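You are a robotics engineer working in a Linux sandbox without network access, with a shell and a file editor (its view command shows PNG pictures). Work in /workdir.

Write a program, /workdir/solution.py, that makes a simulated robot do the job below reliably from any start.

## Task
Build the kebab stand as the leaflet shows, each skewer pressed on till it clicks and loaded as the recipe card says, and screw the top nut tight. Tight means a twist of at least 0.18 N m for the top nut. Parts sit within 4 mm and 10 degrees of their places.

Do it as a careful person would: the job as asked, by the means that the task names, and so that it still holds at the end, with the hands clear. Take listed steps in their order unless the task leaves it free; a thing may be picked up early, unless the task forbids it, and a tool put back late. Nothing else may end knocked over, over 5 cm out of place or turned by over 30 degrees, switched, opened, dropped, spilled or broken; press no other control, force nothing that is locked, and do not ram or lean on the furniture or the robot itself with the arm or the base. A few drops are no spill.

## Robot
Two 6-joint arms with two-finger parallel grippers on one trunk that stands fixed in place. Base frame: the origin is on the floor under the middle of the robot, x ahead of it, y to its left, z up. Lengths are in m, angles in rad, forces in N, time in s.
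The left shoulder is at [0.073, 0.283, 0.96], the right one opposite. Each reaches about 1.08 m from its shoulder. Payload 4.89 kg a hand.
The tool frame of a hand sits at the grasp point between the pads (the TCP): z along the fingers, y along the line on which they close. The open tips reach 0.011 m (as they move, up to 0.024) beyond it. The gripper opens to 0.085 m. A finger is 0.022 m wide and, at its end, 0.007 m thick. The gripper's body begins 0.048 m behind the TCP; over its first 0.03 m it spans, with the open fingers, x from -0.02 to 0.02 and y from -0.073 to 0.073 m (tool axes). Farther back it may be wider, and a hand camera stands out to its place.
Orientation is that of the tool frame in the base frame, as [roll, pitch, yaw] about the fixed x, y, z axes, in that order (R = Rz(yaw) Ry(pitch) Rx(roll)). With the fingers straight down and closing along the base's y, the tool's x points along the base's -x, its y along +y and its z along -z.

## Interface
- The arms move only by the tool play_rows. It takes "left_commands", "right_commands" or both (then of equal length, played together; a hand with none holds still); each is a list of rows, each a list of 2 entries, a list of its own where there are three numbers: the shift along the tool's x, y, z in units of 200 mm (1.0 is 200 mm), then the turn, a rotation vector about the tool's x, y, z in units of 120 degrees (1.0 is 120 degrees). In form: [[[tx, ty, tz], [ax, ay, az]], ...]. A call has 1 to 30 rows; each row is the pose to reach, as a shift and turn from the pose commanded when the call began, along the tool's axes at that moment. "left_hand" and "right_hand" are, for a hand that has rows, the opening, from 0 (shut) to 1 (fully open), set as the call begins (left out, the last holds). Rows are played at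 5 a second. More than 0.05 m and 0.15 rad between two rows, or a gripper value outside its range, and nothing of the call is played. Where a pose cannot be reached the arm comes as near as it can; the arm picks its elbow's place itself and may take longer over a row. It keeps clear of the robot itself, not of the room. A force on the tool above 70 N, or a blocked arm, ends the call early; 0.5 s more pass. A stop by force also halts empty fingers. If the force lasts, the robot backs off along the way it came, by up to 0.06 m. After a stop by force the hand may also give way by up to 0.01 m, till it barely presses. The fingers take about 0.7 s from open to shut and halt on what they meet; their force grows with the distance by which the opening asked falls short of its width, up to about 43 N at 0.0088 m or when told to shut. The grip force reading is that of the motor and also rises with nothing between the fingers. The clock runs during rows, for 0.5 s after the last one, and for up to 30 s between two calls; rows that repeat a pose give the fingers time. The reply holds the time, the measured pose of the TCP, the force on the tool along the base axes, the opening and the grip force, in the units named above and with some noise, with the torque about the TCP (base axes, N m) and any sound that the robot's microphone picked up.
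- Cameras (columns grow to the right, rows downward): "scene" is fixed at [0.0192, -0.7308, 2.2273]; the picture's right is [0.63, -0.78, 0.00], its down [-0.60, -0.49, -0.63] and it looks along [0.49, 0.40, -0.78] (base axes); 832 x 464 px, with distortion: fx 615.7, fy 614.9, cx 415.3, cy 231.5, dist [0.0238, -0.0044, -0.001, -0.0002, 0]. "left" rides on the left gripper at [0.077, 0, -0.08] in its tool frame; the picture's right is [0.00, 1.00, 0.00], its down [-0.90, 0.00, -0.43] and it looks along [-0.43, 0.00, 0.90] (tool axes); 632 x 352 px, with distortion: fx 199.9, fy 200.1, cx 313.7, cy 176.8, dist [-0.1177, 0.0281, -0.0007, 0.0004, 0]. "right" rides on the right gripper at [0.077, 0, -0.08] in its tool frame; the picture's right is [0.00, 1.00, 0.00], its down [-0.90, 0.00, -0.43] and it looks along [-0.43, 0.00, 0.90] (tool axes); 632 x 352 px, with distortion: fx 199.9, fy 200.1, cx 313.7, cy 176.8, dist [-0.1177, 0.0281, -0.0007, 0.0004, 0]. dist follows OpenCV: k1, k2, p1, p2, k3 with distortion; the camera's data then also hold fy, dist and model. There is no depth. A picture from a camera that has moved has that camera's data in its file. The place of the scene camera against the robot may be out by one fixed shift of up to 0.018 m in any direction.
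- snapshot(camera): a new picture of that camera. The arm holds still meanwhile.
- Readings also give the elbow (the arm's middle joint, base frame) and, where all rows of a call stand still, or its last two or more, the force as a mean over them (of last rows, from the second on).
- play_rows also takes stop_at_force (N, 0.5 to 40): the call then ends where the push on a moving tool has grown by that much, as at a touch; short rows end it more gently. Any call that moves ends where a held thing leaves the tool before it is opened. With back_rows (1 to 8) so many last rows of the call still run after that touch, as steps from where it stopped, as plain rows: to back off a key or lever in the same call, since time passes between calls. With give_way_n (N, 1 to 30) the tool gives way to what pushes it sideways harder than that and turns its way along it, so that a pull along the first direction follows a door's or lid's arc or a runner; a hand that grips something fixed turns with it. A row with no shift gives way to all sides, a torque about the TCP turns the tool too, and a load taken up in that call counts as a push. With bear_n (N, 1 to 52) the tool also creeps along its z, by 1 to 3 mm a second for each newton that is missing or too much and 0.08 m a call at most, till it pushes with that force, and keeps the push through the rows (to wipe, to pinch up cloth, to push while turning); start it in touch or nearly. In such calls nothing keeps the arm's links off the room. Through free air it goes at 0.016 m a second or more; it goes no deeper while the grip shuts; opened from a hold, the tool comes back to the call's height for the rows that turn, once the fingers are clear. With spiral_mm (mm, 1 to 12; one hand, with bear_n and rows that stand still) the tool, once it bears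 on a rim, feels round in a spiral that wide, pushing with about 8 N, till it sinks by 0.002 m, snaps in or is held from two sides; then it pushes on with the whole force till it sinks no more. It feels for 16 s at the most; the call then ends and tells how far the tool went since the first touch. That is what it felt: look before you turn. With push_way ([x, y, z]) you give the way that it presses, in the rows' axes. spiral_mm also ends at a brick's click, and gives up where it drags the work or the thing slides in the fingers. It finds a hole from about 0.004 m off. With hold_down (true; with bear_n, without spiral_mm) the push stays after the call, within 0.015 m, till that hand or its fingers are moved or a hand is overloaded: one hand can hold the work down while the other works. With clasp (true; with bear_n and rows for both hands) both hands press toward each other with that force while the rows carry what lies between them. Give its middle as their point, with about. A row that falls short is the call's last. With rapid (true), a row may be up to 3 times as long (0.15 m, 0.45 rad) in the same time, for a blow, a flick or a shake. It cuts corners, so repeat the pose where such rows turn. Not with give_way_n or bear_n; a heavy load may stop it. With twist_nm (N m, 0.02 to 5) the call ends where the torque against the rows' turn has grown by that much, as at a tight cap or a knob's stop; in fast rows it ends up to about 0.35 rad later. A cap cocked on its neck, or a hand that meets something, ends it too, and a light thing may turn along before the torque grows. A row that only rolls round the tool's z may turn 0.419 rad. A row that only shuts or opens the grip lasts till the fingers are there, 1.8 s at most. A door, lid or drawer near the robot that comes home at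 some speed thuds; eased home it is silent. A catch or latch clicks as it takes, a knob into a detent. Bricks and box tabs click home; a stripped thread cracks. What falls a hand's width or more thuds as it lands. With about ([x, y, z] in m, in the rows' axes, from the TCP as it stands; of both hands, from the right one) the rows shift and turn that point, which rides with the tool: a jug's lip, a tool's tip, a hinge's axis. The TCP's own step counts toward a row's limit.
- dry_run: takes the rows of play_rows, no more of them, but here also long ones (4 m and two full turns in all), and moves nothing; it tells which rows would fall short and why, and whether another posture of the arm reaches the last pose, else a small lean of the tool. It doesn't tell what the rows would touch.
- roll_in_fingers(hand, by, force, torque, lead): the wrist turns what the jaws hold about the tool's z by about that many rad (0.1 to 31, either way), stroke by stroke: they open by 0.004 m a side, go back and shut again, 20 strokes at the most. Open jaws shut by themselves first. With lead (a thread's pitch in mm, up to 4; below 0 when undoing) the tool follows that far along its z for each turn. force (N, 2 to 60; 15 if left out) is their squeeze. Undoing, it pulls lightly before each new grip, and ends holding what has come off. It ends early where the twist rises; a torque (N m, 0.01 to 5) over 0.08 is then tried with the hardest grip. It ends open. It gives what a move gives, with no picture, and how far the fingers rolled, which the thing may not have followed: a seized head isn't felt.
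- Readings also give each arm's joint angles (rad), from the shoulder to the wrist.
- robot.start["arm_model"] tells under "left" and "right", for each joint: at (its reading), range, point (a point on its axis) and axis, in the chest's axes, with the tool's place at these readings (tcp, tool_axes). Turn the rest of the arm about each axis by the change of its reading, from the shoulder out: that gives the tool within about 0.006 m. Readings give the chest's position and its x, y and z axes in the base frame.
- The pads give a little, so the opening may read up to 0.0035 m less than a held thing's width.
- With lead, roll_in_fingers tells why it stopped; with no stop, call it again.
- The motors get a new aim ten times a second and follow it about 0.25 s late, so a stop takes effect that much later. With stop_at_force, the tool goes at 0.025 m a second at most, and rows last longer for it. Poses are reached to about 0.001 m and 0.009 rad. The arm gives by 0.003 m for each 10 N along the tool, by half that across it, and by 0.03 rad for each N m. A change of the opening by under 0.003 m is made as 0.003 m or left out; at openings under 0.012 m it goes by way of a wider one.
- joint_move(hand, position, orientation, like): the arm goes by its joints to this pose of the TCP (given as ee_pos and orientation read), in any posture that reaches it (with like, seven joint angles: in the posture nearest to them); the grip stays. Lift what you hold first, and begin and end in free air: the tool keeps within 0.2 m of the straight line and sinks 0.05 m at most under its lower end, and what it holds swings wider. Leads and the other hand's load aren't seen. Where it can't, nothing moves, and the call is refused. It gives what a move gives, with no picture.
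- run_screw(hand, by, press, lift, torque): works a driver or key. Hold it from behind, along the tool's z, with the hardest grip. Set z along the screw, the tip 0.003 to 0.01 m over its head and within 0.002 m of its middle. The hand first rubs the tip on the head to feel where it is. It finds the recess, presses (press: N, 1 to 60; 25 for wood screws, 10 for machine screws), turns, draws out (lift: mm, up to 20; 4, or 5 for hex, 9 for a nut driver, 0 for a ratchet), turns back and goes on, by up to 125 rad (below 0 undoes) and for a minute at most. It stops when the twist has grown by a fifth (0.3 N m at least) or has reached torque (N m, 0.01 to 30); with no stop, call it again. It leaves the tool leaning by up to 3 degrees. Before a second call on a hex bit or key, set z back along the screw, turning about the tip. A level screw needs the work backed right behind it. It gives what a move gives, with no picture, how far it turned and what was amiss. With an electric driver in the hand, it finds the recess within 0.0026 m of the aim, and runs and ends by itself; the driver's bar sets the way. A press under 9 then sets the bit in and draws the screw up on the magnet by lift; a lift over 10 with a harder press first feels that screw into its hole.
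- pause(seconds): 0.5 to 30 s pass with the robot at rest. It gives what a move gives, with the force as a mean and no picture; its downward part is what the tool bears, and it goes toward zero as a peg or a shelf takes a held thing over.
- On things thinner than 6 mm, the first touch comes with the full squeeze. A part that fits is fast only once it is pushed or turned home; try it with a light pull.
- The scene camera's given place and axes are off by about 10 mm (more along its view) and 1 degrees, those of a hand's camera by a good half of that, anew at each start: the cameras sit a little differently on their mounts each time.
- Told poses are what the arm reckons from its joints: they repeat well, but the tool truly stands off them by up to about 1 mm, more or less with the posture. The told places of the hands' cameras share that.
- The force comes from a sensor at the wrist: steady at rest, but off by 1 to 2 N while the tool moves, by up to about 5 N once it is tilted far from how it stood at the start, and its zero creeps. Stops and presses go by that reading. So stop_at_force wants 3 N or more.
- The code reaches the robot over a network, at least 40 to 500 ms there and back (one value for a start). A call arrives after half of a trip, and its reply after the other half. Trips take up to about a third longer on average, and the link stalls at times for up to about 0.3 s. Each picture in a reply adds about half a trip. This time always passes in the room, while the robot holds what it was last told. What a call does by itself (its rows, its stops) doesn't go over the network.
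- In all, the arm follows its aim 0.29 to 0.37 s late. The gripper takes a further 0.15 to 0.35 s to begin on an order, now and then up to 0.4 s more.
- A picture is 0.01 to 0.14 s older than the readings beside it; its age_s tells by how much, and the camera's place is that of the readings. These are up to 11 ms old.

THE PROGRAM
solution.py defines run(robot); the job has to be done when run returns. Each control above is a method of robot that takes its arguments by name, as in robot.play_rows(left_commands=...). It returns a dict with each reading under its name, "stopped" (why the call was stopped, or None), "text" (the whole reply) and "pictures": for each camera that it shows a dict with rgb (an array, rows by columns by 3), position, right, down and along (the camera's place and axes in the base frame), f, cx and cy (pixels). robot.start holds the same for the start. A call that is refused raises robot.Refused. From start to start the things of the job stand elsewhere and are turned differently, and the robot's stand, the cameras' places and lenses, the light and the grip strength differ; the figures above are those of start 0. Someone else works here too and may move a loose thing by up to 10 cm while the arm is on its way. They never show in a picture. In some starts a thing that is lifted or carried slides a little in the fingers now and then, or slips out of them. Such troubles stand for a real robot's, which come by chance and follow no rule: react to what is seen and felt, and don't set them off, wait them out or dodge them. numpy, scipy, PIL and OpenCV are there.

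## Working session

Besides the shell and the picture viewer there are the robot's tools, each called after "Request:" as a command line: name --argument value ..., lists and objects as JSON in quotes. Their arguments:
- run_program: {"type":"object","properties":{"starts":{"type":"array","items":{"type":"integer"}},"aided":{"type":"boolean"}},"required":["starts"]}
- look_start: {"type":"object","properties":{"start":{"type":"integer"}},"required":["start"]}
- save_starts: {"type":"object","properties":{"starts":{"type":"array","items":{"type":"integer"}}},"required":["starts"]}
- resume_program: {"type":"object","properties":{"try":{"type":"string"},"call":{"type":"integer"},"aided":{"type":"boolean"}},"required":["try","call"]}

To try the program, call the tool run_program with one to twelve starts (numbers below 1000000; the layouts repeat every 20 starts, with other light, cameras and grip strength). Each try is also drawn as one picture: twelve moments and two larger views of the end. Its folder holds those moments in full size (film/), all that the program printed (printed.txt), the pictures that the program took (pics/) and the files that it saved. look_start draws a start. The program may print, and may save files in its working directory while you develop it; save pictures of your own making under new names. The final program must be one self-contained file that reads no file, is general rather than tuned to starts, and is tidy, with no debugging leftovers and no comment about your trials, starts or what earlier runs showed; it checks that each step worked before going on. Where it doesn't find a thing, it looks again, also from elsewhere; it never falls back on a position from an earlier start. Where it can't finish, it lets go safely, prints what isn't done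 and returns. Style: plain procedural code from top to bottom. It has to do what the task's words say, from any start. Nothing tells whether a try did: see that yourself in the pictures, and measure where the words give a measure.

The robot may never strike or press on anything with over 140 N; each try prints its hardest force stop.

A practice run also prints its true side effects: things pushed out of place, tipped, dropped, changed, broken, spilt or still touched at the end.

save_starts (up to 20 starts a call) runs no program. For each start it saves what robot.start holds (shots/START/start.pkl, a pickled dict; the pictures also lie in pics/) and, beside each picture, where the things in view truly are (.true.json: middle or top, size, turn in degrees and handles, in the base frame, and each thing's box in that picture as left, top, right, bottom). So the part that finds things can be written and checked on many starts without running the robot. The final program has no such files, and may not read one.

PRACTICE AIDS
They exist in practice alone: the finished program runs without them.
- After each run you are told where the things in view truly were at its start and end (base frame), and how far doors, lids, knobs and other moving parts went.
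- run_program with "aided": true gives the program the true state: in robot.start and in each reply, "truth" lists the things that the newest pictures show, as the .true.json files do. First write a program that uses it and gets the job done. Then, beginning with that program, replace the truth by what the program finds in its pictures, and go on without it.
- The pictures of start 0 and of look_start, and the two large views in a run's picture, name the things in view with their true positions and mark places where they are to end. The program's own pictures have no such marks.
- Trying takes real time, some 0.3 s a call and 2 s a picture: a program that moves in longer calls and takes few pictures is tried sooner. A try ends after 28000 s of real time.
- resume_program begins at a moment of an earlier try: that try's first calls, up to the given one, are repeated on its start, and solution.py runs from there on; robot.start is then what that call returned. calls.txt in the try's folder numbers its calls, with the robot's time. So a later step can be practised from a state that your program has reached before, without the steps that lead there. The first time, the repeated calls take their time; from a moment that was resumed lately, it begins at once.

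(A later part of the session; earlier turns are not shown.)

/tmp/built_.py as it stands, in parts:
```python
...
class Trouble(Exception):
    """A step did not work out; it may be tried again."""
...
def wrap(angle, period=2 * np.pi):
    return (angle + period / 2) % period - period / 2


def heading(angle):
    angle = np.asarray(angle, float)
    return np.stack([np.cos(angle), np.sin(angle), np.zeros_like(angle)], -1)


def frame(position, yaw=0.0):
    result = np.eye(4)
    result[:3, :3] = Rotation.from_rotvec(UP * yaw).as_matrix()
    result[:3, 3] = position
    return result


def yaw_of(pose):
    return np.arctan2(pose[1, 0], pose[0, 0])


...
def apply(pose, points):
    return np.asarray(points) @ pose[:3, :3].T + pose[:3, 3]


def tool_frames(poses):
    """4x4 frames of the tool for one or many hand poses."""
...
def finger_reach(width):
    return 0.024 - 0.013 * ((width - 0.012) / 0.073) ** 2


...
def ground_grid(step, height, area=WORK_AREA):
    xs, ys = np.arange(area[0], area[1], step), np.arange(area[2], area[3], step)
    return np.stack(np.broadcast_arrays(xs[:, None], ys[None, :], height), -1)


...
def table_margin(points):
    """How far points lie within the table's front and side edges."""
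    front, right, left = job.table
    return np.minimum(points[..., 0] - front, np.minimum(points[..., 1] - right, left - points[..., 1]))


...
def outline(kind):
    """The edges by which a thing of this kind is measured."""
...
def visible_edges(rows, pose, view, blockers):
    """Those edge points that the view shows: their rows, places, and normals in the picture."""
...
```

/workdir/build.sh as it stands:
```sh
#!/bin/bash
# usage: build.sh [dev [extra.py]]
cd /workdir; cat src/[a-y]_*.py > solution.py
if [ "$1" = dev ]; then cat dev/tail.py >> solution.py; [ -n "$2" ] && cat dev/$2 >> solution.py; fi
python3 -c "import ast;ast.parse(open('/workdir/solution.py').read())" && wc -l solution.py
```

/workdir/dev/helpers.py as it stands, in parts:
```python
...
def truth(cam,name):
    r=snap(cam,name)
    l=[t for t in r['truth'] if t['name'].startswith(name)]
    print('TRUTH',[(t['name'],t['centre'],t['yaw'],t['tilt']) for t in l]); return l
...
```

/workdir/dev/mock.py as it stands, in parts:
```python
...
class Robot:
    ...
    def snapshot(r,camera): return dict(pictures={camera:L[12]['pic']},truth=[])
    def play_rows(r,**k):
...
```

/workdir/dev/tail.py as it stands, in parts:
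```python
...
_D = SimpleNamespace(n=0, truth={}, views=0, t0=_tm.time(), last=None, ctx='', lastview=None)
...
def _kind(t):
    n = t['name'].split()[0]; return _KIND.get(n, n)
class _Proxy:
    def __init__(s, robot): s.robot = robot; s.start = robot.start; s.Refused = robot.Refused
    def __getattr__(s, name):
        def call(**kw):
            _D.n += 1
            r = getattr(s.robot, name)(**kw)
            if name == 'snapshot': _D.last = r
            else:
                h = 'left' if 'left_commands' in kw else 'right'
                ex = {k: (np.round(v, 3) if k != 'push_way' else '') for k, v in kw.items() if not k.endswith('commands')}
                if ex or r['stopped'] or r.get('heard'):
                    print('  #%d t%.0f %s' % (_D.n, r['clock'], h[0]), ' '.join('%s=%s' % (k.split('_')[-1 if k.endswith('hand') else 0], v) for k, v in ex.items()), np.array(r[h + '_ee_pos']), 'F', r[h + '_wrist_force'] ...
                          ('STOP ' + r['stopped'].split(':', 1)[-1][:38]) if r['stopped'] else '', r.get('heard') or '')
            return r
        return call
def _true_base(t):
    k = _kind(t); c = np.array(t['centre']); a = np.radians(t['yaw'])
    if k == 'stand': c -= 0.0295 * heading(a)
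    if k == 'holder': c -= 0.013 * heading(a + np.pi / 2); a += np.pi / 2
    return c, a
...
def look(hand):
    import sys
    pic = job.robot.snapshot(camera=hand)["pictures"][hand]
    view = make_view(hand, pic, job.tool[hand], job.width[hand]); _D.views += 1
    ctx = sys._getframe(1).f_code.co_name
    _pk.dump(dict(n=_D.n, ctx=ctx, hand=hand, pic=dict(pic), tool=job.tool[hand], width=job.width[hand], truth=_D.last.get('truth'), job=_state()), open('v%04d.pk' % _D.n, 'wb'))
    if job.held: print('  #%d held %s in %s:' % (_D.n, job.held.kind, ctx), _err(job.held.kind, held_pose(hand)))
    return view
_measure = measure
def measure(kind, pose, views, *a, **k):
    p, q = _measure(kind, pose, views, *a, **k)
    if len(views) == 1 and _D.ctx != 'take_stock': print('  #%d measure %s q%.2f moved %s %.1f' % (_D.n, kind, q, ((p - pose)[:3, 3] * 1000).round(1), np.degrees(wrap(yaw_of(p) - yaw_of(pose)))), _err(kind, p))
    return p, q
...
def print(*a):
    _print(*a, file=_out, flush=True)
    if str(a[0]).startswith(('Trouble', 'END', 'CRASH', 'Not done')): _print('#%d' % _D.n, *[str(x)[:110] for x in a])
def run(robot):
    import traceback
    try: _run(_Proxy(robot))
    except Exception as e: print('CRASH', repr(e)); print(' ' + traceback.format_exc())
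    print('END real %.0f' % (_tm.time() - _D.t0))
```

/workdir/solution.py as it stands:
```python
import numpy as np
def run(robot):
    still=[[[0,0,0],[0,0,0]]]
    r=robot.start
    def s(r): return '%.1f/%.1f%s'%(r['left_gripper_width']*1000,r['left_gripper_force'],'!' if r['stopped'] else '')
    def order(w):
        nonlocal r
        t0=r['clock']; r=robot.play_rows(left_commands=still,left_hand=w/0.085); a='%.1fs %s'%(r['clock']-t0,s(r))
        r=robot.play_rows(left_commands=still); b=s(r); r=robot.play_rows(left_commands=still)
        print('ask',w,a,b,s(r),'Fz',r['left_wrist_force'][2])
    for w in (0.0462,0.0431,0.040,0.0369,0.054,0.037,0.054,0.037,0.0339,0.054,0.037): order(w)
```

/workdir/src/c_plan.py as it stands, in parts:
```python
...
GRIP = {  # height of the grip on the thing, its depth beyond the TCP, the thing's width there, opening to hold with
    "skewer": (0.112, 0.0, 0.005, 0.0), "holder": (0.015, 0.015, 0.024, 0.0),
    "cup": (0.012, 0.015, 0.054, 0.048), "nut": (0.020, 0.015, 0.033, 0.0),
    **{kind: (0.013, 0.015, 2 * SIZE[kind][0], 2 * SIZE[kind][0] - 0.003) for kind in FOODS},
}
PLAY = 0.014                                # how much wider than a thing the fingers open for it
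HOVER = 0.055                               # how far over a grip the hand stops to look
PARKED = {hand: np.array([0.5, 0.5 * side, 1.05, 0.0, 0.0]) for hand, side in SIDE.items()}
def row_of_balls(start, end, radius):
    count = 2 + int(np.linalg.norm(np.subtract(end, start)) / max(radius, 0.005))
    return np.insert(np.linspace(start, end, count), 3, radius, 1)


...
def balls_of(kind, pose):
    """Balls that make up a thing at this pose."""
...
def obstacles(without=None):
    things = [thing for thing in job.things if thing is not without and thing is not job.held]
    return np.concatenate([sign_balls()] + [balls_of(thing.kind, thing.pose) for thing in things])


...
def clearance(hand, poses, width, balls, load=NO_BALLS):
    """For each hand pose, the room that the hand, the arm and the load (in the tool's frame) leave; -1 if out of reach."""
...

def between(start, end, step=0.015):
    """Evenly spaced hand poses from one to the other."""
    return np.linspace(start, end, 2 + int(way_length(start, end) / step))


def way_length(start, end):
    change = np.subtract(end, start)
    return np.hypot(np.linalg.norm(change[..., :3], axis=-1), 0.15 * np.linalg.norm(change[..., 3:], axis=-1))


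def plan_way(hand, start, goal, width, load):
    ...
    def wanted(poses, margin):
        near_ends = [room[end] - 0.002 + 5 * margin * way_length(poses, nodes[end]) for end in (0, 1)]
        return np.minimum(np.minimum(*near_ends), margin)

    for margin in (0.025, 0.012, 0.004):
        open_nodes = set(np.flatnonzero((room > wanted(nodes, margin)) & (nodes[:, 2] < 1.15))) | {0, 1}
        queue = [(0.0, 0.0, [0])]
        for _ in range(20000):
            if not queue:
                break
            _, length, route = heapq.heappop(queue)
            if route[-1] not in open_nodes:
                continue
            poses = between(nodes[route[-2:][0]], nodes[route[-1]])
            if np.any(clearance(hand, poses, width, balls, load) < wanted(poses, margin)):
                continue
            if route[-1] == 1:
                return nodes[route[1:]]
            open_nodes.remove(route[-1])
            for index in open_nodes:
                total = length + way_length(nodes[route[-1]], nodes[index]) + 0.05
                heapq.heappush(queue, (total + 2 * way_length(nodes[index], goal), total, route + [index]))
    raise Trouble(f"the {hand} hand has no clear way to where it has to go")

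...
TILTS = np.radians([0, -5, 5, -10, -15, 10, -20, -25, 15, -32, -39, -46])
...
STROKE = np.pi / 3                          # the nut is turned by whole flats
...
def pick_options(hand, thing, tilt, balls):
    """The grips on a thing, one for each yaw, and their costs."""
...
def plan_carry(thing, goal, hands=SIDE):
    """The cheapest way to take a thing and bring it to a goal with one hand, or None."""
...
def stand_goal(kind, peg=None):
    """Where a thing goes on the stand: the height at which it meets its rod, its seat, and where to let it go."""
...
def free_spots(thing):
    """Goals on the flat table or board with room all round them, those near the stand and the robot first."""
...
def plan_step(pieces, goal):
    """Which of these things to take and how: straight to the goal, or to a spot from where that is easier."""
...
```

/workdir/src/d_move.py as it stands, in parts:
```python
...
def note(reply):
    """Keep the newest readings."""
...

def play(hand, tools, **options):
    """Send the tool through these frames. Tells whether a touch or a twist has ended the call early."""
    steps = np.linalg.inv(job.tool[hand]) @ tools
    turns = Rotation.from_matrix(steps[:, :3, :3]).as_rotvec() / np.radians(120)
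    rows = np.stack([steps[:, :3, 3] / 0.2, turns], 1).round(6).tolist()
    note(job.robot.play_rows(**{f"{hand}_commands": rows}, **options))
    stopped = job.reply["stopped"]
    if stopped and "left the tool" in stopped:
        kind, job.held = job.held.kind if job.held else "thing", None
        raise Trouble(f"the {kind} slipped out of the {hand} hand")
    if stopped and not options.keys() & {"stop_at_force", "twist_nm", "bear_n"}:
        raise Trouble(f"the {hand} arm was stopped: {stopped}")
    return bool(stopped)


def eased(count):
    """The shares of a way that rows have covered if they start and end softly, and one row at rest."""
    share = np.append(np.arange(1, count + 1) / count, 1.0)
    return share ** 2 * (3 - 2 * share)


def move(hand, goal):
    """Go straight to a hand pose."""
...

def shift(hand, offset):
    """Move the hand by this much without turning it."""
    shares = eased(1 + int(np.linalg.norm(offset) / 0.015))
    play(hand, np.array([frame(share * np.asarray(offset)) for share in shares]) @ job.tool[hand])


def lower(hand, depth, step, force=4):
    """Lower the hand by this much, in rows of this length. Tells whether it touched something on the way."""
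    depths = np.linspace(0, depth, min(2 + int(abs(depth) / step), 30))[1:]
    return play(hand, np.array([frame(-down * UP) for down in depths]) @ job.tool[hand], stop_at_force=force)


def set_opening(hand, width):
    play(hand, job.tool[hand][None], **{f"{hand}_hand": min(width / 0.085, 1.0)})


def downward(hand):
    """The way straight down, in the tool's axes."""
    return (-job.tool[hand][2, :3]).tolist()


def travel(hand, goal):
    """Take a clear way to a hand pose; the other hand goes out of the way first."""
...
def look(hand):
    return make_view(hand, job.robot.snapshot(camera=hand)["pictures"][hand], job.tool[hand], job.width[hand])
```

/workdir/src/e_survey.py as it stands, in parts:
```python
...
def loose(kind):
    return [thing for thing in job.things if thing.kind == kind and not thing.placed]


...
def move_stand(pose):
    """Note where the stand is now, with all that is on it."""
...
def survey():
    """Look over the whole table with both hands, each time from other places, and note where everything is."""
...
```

```bash
cd /workdir && cp -r src /tmp/src_014 && python3 - <<'EOF'
import re
def sub(f,a,b,n=1):
    s=open(f).read(); assert s.count(a)>=1,(f,a); open(f,'w').write(s.replace(a,b) if n==0 else s.replace(a,b,n))
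C='src/c_plan.py'; D='src/d_move.py'; F='src/f_steps.py'
sub(C,'''    "cup": (0.012, 0.015, 0.054, 0.048), "nut": (0.020, 0.015, 0.033, 0.0),
    **{kind: (0.013, 0.015, 2 * SIZE[kind][0], 2 * SIZE[kind][0] - 0.003) for kind in FOODS},
''','''    "cup": (0.010, 0.015, 0.054, 0.048), "nut": (0.017, 0.015, 0.033, 0.0),
    "corn": (0.010, 0.015, 0.048, 0.043), "onion": (0.011, 0.015, 0.045, 0.040),
    "courgette": (0.011, 0.015, 0.041, 0.036), "tomato": (0.011, 0.015, 0.040, 0.0362),
''')
sub(C,'def between(start, end, step=0.015):','def between(start, end, step=0.009):')
sub(C,'''        near_ends = [room[end] - 0.002 + 5 * margin * way_length(poses, nodes[end]) for end in (0, 1)]
        return np.minimum(np.minimum(*near_ends), margin)
''','''        near_ends = [room[end] - 0.002 + 5 * margin * way_length(poses, nodes[end]) for end in (0, 1)]
        return np.clip(np.minimum(*near_ends), 0.0, margin)

    def over_table(poses):
        return not len(load) or table_margin(poses).min() > min(0.05, table_margin(nodes[:2]).min() - 0.005)
''')
sub(C,'''            if np.any(clearance(hand, poses, width, balls, load) < wanted(poses, margin)):
''','''            if not over_table(poses) or np.any(clearance(hand, poses, width, balls, load) < wanted(poses, margin)):
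''')
s=open(D).read()
a=s.index('def play('); b=s.index('def eased(')
s=s[:a]+'''def send(hand, tools, **options):
    """Send the tool through these frames. Tells why the call ended early, if it did."""
    steps = np.linalg.inv(job.tool[hand]) @ tools
    turns = Rotation.from_matrix(steps[:, :3, :3]).as_rotvec() / np.radians(120)
    rows = np.stack([steps[:, :3, 3] / 0.2, turns], 1).round(6).tolist()
    try:
        note(job.robot.play_rows(**{f"{hand}_commands": rows}, **options))
    except job.robot.Refused as refusal:
        raise Trouble(f"the robot refused a move: {refusal}")
    return job.reply["stopped"]


def wait(hand, rows=3):
    send(hand, np.array([job.tool[hand]] * rows))


def grips(hand, kind):
    """Whether the fingers feel a thing of this kind between them."""
    return abs(job.width[hand] - GRIP[kind][2]) < 0.004 and job.reply[f"{hand}_gripper_force"] > 1.5


def play(hand, tools, **options):
    """Send the tool through these frames. Tells whether a touch or a twist has ended the call early."""
    stopped = send(hand, tools, **options)
    if stopped and "left the tool" in stopped:
        wait(hand, 6)
        stopped = None
        if job.held and grips(hand, job.held.kind):
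            raise Trouble(f"the {job.held.kind} has shifted in the {hand} hand")
    if job.held and not grips(hand, job.held.kind):
        kind, job.held = job.held.kind, None
        raise Trouble(f"the {kind} slipped out of the {hand} hand")
    if stopped and not options.keys() & {"stop_at_force", "twist_nm", "bear_n"}:
        raise Trouble(f"the {hand} arm was stopped: {stopped}")
    return bool(stopped)


'''+s[b:]
a=s.index('def shift('); b=s.index('def lower(')
s=s[:a]+'''def shift(hand, offset):
    """Move the hand by this much without turning it. An arm that was pressing on something needs a second go."""
    goal = job.tool[hand][:3, 3] + offset
    for _ in range(3):
        shares = eased(1 + int(np.linalg.norm(offset) / 0.015))
        play(hand, np.array([frame(share * offset) for share in shares]) @ job.tool[hand])
        offset = goal - job.tool[hand][:3, 3]
        if np.linalg.norm(offset) < 0.003:
            return
    raise Trouble(f"the {hand} hand did not get where it was sent")


'''+s[b:]
open(D,'w').write(s)
EOF
cat > src/f_steps.py <<'EOF'


# ---------------------------------------------------------------- taking and putting down

SEARCH = 0.0015 * np.concatenate([np.zeros((1, 3)), heading(np.radians([0, 180, 90, 270])),
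                                  1.7 * heading(np.radians([45, 225, 135, 315]))])[:, :2]


def held_pose(hand):
    return job.tool[hand] @ job.grasp


def carrying_pose(place, height, yaw, tilt):
    """The hand pose that brings the underside of the held thing to this place and height."""
    pose = np.array([0, 0, 0, yaw, tilt], float)
    pose[:3] = np.append(place, height) - (tool_frames(pose) @ job.grasp)[:3, 3]
    return pose


def bring_to(hand, place, height):
    """Shift the hand till the underside of the held thing is at this place and height."""
    for _ in range(3):
        miss = np.append(place, height) - held_pose(hand)[:3, 3]
        if np.linalg.norm(miss * [1, 1, 0.3]) < 0.0004:
            break
        shift(hand, miss)


def close_on(hand, kind):
    """Shut the fingers on a thing; on food in short steps, so that the first touch is soft."""
    width, hold = GRIP[kind][2:]
    for opening in (width + 0.009, width + 0.004, width + 0.0003) * (kind in FOODS) + (hold,):
        set_opening(hand, opening)
    wait(hand)
    if not grips(hand, kind):
        raise Trouble(f"the fingers have not got the {kind}")


def take(thing, plan):
    hand, kind = plan.hand, thing.kind
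    travel(hand, plan.grip + [0, 0, HOVER, 0, 0])
    set_opening(hand, GRIP[kind][2] + PLAY)
    pose, share = measure(kind, thing.pose, [look(hand)], 0.008, TURNS.get(kind, (0.0,)), obstacles(thing))
    if share < 0.4:
        raise Trouble(f"the {kind} is no longer where it was")
    grip = plan.grip + [*(pose - thing.pose)[:3, 3], wrap(yaw_of(pose) - yaw_of(thing.pose)), 0]
    thing.pose = pose
    move(hand, grip + [0, 0, HOVER - 0.01, 0, 0])
    if lower(hand, job.pose[hand][2] - grip[2], 0.004):
        raise Trouble(f"the fingers met something on their way to the {kind}")
    if np.linalg.norm(grip[:3] - job.pose[hand][:3]) > 0.0008:
        shift(hand, grip[:3] - job.pose[hand][:3])
    close_on(hand, kind)
    thing.pose = measure(kind, thing.pose, [look(hand)], 0.004, TURNS.get(kind, (0.0,)), obstacles(thing))[0]
    job.held, job.grasp = thing, np.linalg.inv(job.tool[hand]) @ thing.pose
    job.way_back = SimpleNamespace(hand=hand, yaw=grip[3], tilt=grip[4],
                                   goal=SimpleNamespace(place=thing.pose[:2, 3], seat=thing.pose[2, 3]))
    shift(hand, (0.035 if kind == "skewer" else HOVER) * UP)
    look(hand)


def let_go(hand, pose):
    """Open the fingers a little, and note where the thing comes to rest."""
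    thing, job.held = job.held, None
    thing.pose = pose
    set_opening(hand, GRIP[thing.kind][2] + PLAY)
    return thing


def put_down(plan):
    """Set the held thing on a free spot."""
    hand, goal = plan.hand, plan.goal
    travel(hand, carrying_pose(goal.place, goal.seat + 0.04, plan.yaw, plan.tilt))
    look(hand)
    bring_to(hand, goal.place, goal.seat + 0.04)
    lower(hand, 0.026, 0.005) or lower(hand, 0.022, 0.0015, force=3)
    pose = held_pose(hand)
    let_go(hand, frame([*apply(pose, [0, 0, SIZE[job.held.kind][1] / 2])[:2], goal.seat], yaw_of(pose)))
    shift(hand, HOVER * UP)


# ---------------------------------------------------------------- putting things on the stand

def check_stand(view):
    """Measure the stand anew in this view; its turn only if the view shows its handle."""
    blockers = [balls_of(thing.kind, thing.pose) for thing in job.things
                if thing is not job.stand and thing is not job.held]
    if job.held:
        blockers.append(balls_of(job.held.kind, held_pose(view.hand)))
    blockers = np.concatenate(blockers)
    handle_shown = len(visible_edges(outline("stand")[-32:], job.stand.pose, view, blockers)[0]) > 20
    pose, share = measure("stand", job.stand.pose, [view], 0.006, TURNS["stand"] if handle_shown else (0.0,), blockers)
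    if share < 0.4 or not handle_shown and np.linalg.norm((pose - job.stand.pose)[:2, 3]) > 0.003:
        raise Trouble("the stand is no longer where it was")
    move_stand(pose)


def thread(plan):
    """Bring the held thing over its rod or peg, and lower it on to it till it may be let go."""
    hand, kind = plan.hand, job.held.kind
    travel(hand, carrying_pose(plan.goal.place, plan.goal.entry + 0.015, plan.yaw, plan.tilt))
    view = look(hand)
    check_stand(view)
    goal = stand_goal(kind, plan.goal.peg)
    if kind == "holder":
        turn = wrap(goal.yaw - yaw_of(held_pose(hand)), 2 * np.pi / 3)
        move(hand, carrying_pose(goal.place, goal.entry + 0.008, job.pose[hand][3] + turn, plan.tilt))
    for offset in SEARCH:
        bring_to(hand, goal.place + offset, goal.entry + 0.004)
        touched = lower(hand, 0.018, 0.0015)
        if held_pose(hand)[2, 3] < goal.entry - (0.003 if kind == "nut" else 0.006):
            break
        shift(hand, 0.004 * UP)
    else:
        raise Trouble(f"the {kind} does not go on")
    if kind in FOODS:
        touched = touched or lower(hand, held_pose(hand)[2, 3] - plan.release, 0.005)
    elif not touched:
        touched = lower(hand, held_pose(hand)[2, 3] - goal.seat - 0.004, 0.003) or lower(hand, 0.009, 0.0015)
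    return goal, touched


def leave_on_stand(hand, goal):
    """Let go of the held thing, and rise over it and its rod."""
    pose = held_pose(hand)
    thing = let_go(hand, frame([*(pose[:2, 3] if job.held.kind == "skewer" else goal.place), goal.seat], yaw_of(pose)))
    thing.placed, thing.peg = True, goal.peg
    top = max(goal.entry, goal.seat + SIZE[thing.kind][1])
    shift(hand, (top + 0.036 - job.pose[hand][2]) * UP)
    return thing


def press_home(hand, skewer):
    """Press on the skewer's point with the end of a finger till it clicks."""
    set_opening(hand, 0.0)
    point = apply(skewer.pose, [0, 0, SIZE["skewer"][1] + 0.006])
    for _ in range(2):
        shift(hand, point - apply(job.tool[hand], [0, 0.0035, finger_reach(0.0)]))
    look(hand)
    lower(hand, 0.012, 0.0015)
    for force in (15, 25, 35, 45):
        play(hand, np.array([job.tool[hand]] * 6), bear_n=force, push_way=downward(hand))
        if "snap" in str(job.reply.get("heard")):
            break
    else:
        raise Trouble("the skewer has not clicked")
    shift(hand, 0.03 * UP)
    set_opening(hand, 0.04)


def turned_poses(pose, axis, angles):
    """A hand pose turned about the upright line through this point."""
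    poses = np.tile(pose, (len(angles), 1))
    poses[:, :3] = axis + Rotation.from_rotvec(np.outer(angles, UP)).apply(pose[:3] - axis)
    poses[:, 3] += angles
    return poses


def screw_tight(hand):
    """Run the held nut down its thread stroke by stroke, then press down on it and pull it tight."""
    nut, width = job.held, GRIP["nut"][2]
    home, axis, step = job.pose[hand].copy(), held_pose(hand)[:3, 3], STROKE / 4
    poses = turned_poses(home, axis, step * np.arange(-9, 10))
    free = clearance(hand, poses, width + PLAY, obstacles()) > 0.002
    first = -step * max(np.argmin(np.append(free[8::-1], False)), 4)
    last = min(step * np.argmin(np.append(free[10:], False)), first + 10 * step)
    nut.placed, job.held = True, None
    turned, snug = 0.0, False

    def way(start, end, row, pitch=0.0):
        angles = np.linspace(start, end, 2 + int(abs(end - start) / row))[1:]
        poses = turned_poses(home, axis, angles)
        poses[:, 2] -= (turned * THREAD_PITCH + (start - angles) * pitch) / (2 * np.pi)
        return tool_frames(poses)

    while turned < 20 * np.pi:
        start = job.pose[hand][3] - home[3]
        if snug:
            play(hand, np.array([job.tool[hand]] * 6), bear_n=12, push_way=downward(hand))
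            poses = turned_poses(job.pose[hand], axis, -np.linspace(0, min(start - first, 0.45), 30)[1:])
            if play(hand, tool_frames(poses), twist_nm=0.28, bear_n=12, push_way=downward(hand)):
                job.held = nut
                return
            snug = False
        else:
            snug = play(hand, way(start, first, 0.1, THREAD_PITCH), twist_nm=0.1)
        end = job.pose[hand][3] - home[3]
        turned += start - end
        set_opening(hand, width + PLAY)
        rows = way(end, end + STROKE * ((last - end + 0.1) // STROKE), 0.12)
        play(hand, np.concatenate([rows, rows[-1:]]))
        close_on(hand, "nut")
    raise Trouble("the nut turns without getting tight")


def fit_on(kind, peg=None):
    """Put one thing of this kind in its place on the stand."""
    while True:
        if not loose(kind):
            raise Trouble(f"no {kind} is to be seen")
        plan, thing = plan_step(loose(kind), stand_goal(kind, peg))
        take(thing, plan)
        if plan.goal.on_stand:
            break
        put_down(plan)
    goal, touched = thread(plan)
    if kind == "nut":
        screw_tight(plan.hand)
    leave_on_stand(plan.hand, goal)
    if kind == "skewer":
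        press_home(plan.hand, thing)
    look(plan.hand)


def clear_behind_stand():
    """Bring out the pieces that the loaded skewers would keep the hands from."""
    pegs = [stand_goal("skewer", peg).place for peg in range(3)]
    loaded = np.concatenate([row_of_balls((*place, TABLE), (*place, COLLAR_TOP), 0.024) for place in pegs])
    for thing in [thing for kind in FOODS for thing in loose(kind)]:
        balls = np.concatenate([obstacles(thing), loaded])
        if any(np.sum(pick_options(hand, thing, tilt, balls)[1] < 1.5) > 1 for tilt in TILTS for hand in SIDE):
            continue
        plan = next(filter(None, (plan_carry(thing, spot) for spot in free_spots(thing)[:10])), None)
        if plan:
            take(thing, plan)
            put_down(plan)


# ---------------------------------------------------------------- the job

def back_off():
    """Lift the hand clear; what it still holds goes back to where it came from."""
    hand = job.hand
    if job.held:
        shift(hand, max((0.79 if job.held.kind == "skewer" else 0.93) - held_pose(hand)[2, 3], 0.005) * UP)
        put_down(job.way_back)
    elif job.pose[hand][2] < 0.96:
        set_opening(hand, min(job.width[hand] + PLAY, 0.085))
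        shift(hand, (0.96 - job.pose[hand][2]) * UP)


def persist(step, *arguments):
    """Do a step; after a trouble, look over the table again and try once more."""
    for attempt in range(6):
        try:
            if attempt:
                back_off()
                if step is not survey:
                    survey()
            return step(*arguments)
        except Trouble as trouble:
            print(f"Trouble: {trouble}.")
    raise Trouble("giving up")


def prepare(robot):
    chest = np.array(robot.start["chest position"])
    job.robot, job.hand, job.held = robot, "left", None
    job.shoulder = {hand: chest + robot.start["arm_model"][hand]["point"][0] for hand in SIDE}
    job.tool, job.pose, job.width = {}, {}, {}
    job.mount, job.casts = {hand: np.zeros(6) for hand in SIDE}, {hand: [] for hand in SIDE}
    job.calibrated, job.surveys, job.card_looks = set(), 0, 0
    job.board, job.signs = frame([0, 0, TABLE]), ground_grid(CELL, TABLE)[-1]
    job.stand = SimpleNamespace(kind="stand", pose=frame([0, 0, TABLE]), placed=True, peg=None)
    job.things = []
    note(robot.start)


def run(robot):
    prepare(robot)
    try:
        travel("right", PARKED["right"])
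        persist(survey)
        persist(learn_recipe)
        persist(clear_behind_stand)
        for peg in range(3):
            persist(fit_on, "skewer", peg)
        for layer in zip(*job.recipe):
            for peg, kind in enumerate(layer):
                persist(fit_on, kind, peg)
        for kind in POST_PARTS:
            persist(fit_on, kind)
    except Trouble as trouble:
        print(trouble)
        back_off()
    travel(job.hand, PARKED[job.hand])
EOF
./build.sh dev && cat dev/mock.py
```

```text
1441 solution.py
"""kinematic stand-in for the robot: finds plain coding errors only"""
import sys,os,pickle,numpy as np
from scipy.spatial.transform import Rotation as R
os.makedirs('/tmp/mock',exist_ok=True); os.chdir('/tmp/mock'); sys.path.insert(0,'/workdir'); import solution as S
s=int(sys.argv[1]); st=pickle.load(open('/workdir/shots/%d/start.pkl'%s,'rb'))
sys.path.insert(0,'/workdir/dev'); L=pickle.load(open('/workdir/runs/%s_start%d/log.pkl'%('011' if s<10 else '012',s),'rb'))
class Robot:
    Refused=Exception
    def __init__(r): r.start=st; r.r=dict(st); r.yaw={'left':0,'right':0}; r.turned=0
    def snapshot(r,camera): return dict(pictures={camera:L[12]['pic']},truth=[])
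    def play_rows(r,**k):
        h='left' if 'left_commands' in k else 'right'; rows=np.array(k[h+'_commands']); d=dict(r.r); d['stopped']=None; d['heard']=None
        assert len(rows)<=30,len(rows)
        P=np.r_[[np.zeros(3)],rows[:,0]*0.2]; Q=R.from_rotvec(np.r_[[np.zeros(3)],rows[:,1]*np.radians(120)])
        assert np.linalg.norm(np.diff(P,axis=0),axis=1).max()<0.05 and (Q[:-1].inv()*Q[1:]).magnitude().max()<0.15,'row too long'
        R0=R.from_euler('xyz',d[h+'_orientation']); p=d[h+'_ee_pos']+R0.apply(P[-1])
        for q in Q[1:]:
            M=(R0*q).as_matrix(); r.yaw[h]+=S.wrap(np.arctan2(-M[0,1],M[1,1])-r.yaw[h])
        J=S.job
        if 'stop_at_force' in k and J.held and J.held.kind not in S.FOODS:
            seat={'skewer':0.751,'holder':0.86,'cup':0.878,'nut':0.9065}[J.held.kind]; z=S.held_pose(h)[2,3]+p[2]-d[h+'_ee_pos'][2]
            if z<seat: p[2]+=seat-z; d['stopped']='stopped: the force'
        if 'twist_nm' in k:
            r.turned+=1
            if r.turned>10: d['stopped']='stopped: twist'
        if 'bear_n' in k: d['heard']='snap'
        if h+'_hand' in k:
            w=k[h+'_hand']*0.085; k2=sys._getframe(4).f_locals
            d[h+'_gripper_width']=k2.get('width',w) if w<k2.get('width',0) else w; d[h+'_gripper_force']=10
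        d[h+'_ee_pos']=p.round(4); d[h+'_orientation']=(R0*Q[-1]).as_euler('xyz'); d[h+'_joint angles']=[0]*6+[S.SIDE[h]*r.yaw[h]]; d['clock']+=0.2*len(rows)+0.7
        r.r=d; return d
def stock(views):
    J=S.job; J.things,J.signs,J.board,J.table=pickle.load(open('/tmp/world%d.pkl'%s,'rb'))
    for t in J.things: t.placed=t.kind=='stand'
    J.stand=[t for t in J.things if t.placed][0]
S.take_stock=stock; S.calibrate=lambda *a:None; S._measure=lambda k,p,*a,**kw:(p,1.0)
S.read_recipe=lambda v:[['corn','onion','courgette','tomato'],['onion','courgette','tomato','corn'],['courgette','tomato','corn','onion']]
for name in getattr(S,'MOCK_OFF',()): setattr(S,name,lambda *a,**k:None)
S.run(Robot()); os.system('rm -f /tmp/mock/*.pk; tail -%s /tmp/mock/log.txt | cut -c1-150'%(sys.argv[2] if len(sys.argv)>2 else 12))
```

```bash
cd /workdir && python3 - <<'EOF'
s=open('dev/mock.py').read()
s=s.replace("k2=sys._getframe(4).f_locals","k2=sys._getframe(5).f_locals if sys._getframe(5).f_code.co_name=='close_on' else {}")
s=s.replace("if r.turned>10: d['stopped']","if r.turned>10 and r.turned!=12: d['stopped']")
open('dev/mock.py','w').write(s)
s=open('dev/tail.py').read()
s=s.replace("""    print('END real %.0f' % (_tm.time() - _D.t0))""","""    try: verdict = _verdict(robot)
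    except Exception as e: verdict = repr(e)
    print('END real %.0f' % (_tm.time() - _D.t0), verdict)
def _verdict(robot):
    tr = robot.snapshot(camera='scene').get('truth')
    if not tr: return ''
    for t in (_D.last or {}).get('truth', []):
        if not any(u['name'] == t['name'] and np.linalg.norm(np.subtract(u['centre'], t['centre'])) < 0.01 for u in tr): tr.append(t)
    c, a = _true_base([t for t in tr if _kind(t) == 'stand'][0]); want = [('holder', [*c[:2], 0.869]), ('cup', [*c[:2], 0.889])]
    for peg, col in enumerate(job.recipe):
        z = 0.768
        for k in col: want.append((k, [*(c + 0.052 * heading(a + PEG_ANGLES[peg]))[:2], z + SIZE[k][1] / 2])); z += SIZE[k][1]
    bad = []
    for k, p in want:
        d = min([np.linalg.norm(_true_base(t)[0] - p) for t in tr if _kind(t) == k and t['tilt'] < 8] + [1])
        if d > 0.0035: bad.append('%s%.3f' % (k[:3], p[2]))
    return 'ALL IN PLACE' if not bad else 'MISSING ' + ' '.join(bad)""")
s=s.replace("""    return view
_measure""","""    for t in _D.last.get('truth') or []:
        k = _kind(t); on = np.linalg.norm(_true_base(t)[0][:2] - job.stand.pose[:2, 3]) < 0.1
        if ctx == 'survey' and job.surveys and k != 'stand' and (t['tilt'] > 24 or on and t['foot_top_z'][0] < (0.745 if k == 'skewer' else 0.76) or not on and t['foot_top_z'][0] > 0.752):
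            key = (k, tuple(np.round(t['centre'], 2)))
            if key not in _D.truth: _D.truth[key] = 1; print('ODD #%d' % _D.n, k, t['centre'], 'tilt', t['tilt'], 'yaw', t['yaw'], t['foot_top_z'], 'pan' * int(on))
    return view
_measure""")
s=s.replace("""    if str(a[0]).startswith(('Trouble', 'END', 'CRASH', 'Not done')): _print('#%d' % _D.n, *[str(x)[:110] for x in a])""","""    if str(a[0]).startswith(('END', 'CRASH', 'Not done')): _print('#%d' % _D.n, *[str(x)[:110] for x in a])""")
s=s.replace("""    def __getattr__(s, name):
        def call(**kw):""","""    def __getattr__(s, name):
        def call(**kw):
            import sys; who = sys._getframe(2).f_code.co_name""")
s=s.replace("if ex or r['stopped'] or r.get('heard'):","if ex or r['stopped'] or r.get('heard') or who == 'wait':")
s=s.replace("print(f\"Trouble","print(f\"Trouble")
s=s.replace("""    _print(*a, file=_out, flush=True)""","""    _print(*(a + ('#%d' % _D.n,) * str(a[0]).startswith('Trouble')), file=_out, flush=True)""")
open('dev/tail.py','w').write(s)
EOF
./build.sh dev && ls /tmp/world*.pkl | wc -l; time OMP_NUM_THREADS=1 python3 dev/mock.py 4 25; grep -c Trouble /tmp/mock/log.txt
```

```text
1463 solution.py
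20
  #523 t908 r twist=0.1 [ 0.7475 -0.0162  0.9355] F [0.0, 0.0, 0.0] Tz 0.0 w 0.033 10  
  #524 t909 r hand=0.553 [ 0.7475 -0.0162  0.9355] F [0.0, 0.0, 0.0] Tz 0.0 w 0.047 10  
  #526 t915 r hand=0.0 [ 0.7475 -0.0162  0.9355] F [0.0, 0.0, 0.0] Tz 0.0 w 0.033 10  
  #527 t916 r  [ 0.7475 -0.0162  0.9355] F [0.0, 0.0, 0.0] Tz 0.0 w 0.033 10  
  #528 t921 r twist=0.1 [ 0.7475 -0.0162  0.9351] F [0.0, 0.0, 0.0] Tz 0.0 w 0.033 10  
  #529 t922 r hand=0.553 [ 0.7475 -0.0162  0.9351] F [0.0, 0.0, 0.0] Tz 0.0 w 0.047 10  
  #531 t927 r hand=0.0 [ 0.7475 -0.0162  0.9351] F [0.0, 0.0, 0.0] Tz 0.0 w 0.033 10  
  #532 t928 r  [ 0.7475 -0.0162  0.9351] F [0.0, 0.0, 0.0] Tz 0.0 w 0.033 10  
  #533 t933 r twist=0.1 [ 0.7475 -0.0162  0.9348] F [0.0, 0.0, 0.0] Tz 0.0 w 0.033 10 STOP  twist 
  #534 t934 r hand=0.553 [ 0.7475 -0.0162  0.9348] F [0.0, 0.0, 0.0] Tz 0.0 w 0.047 10  
  #536 t940 r hand=0.0 [ 0.7475 -0.0162  0.9348] F [0.0, 0.0, 0.0] Tz 0.0 w 0.033 10  
  #537 t941 r  [ 0.7475 -0.0162  0.9348] F [0.0, 0.0, 0.0] Tz 0.0 w 0.033 10  
  #538 t943 r bear=12 push= [ 0.7475 -0.0162  0.9348] F [0.0, 0.0, 0.0] Tz 0.0 w 0.033 10  snap
  #539 t949 r twist=0.28 bear=12 push= [ 0.7475 -0.0162  0.9348] F [0.0, 0.0, 0.0] Tz 0.0 w 0.033 10  snap
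  #540 t950 r hand=0.553 [ 0.7475 -0.0162  0.9348] F [0.0, 0.0, 0.0] Tz 0.0 w 0.047 10  
  #542 t954 r hand=0.0 [ 0.7475 -0.0162  0.9347] F [0.0, 0.0, 0.0] Tz 0.0 w 0.033 10  
  #543 t955 r  [ 0.7475 -0.0162  0.9347] F [0.0, 0.0, 0.0] Tz 0.0 w 0.033 10  
  #544 t961 r twist=0.1 [ 0.7475 -0.0162  0.9343] F [0.0, 0.0, 0.0] Tz 0.0 w 0.033 10 STOP  twist 
  #545 t962 r hand=0.553 [ 0.7475 -0.0162  0.9343] F [0.0, 0.0, 0.0] Tz 0.0 w 0.047 10  
  #547 t968 r hand=0.0 [ 0.7475 -0.0162  0.9343] F [0.0, 0.0, 0.0] Tz 0.0 w 0.033 10  
  #548 t969 r  [ 0.7475 -0.0162  0.9343] F [0.0, 0.0, 0.0] Tz 0.0 w 0.033 10  
  #549 t971 r bear=12 push= [ 0.7475 -0.0162  0.9343] F [0.0, 0.0, 0.0] Tz 0.0 w 0.033 10  snap
  #550 t977 r twist=0.28 bear=12 push= [ 0.7475 -0.0162  0.9343] F [0.0, 0.0, 0.0] Tz 0.0 w 0.033 10 STOP  twist snap
  #551 t978 r hand=0.553 [ 0.7475 -0.0162  0.9343] F [0.0, 0.0, 0.0] Tz 0.0 w 0.047 10  
END real 47 
#554 END real 47 
0
real	0m47.506s
user	0m47.210s
sys	0m0.191s
```

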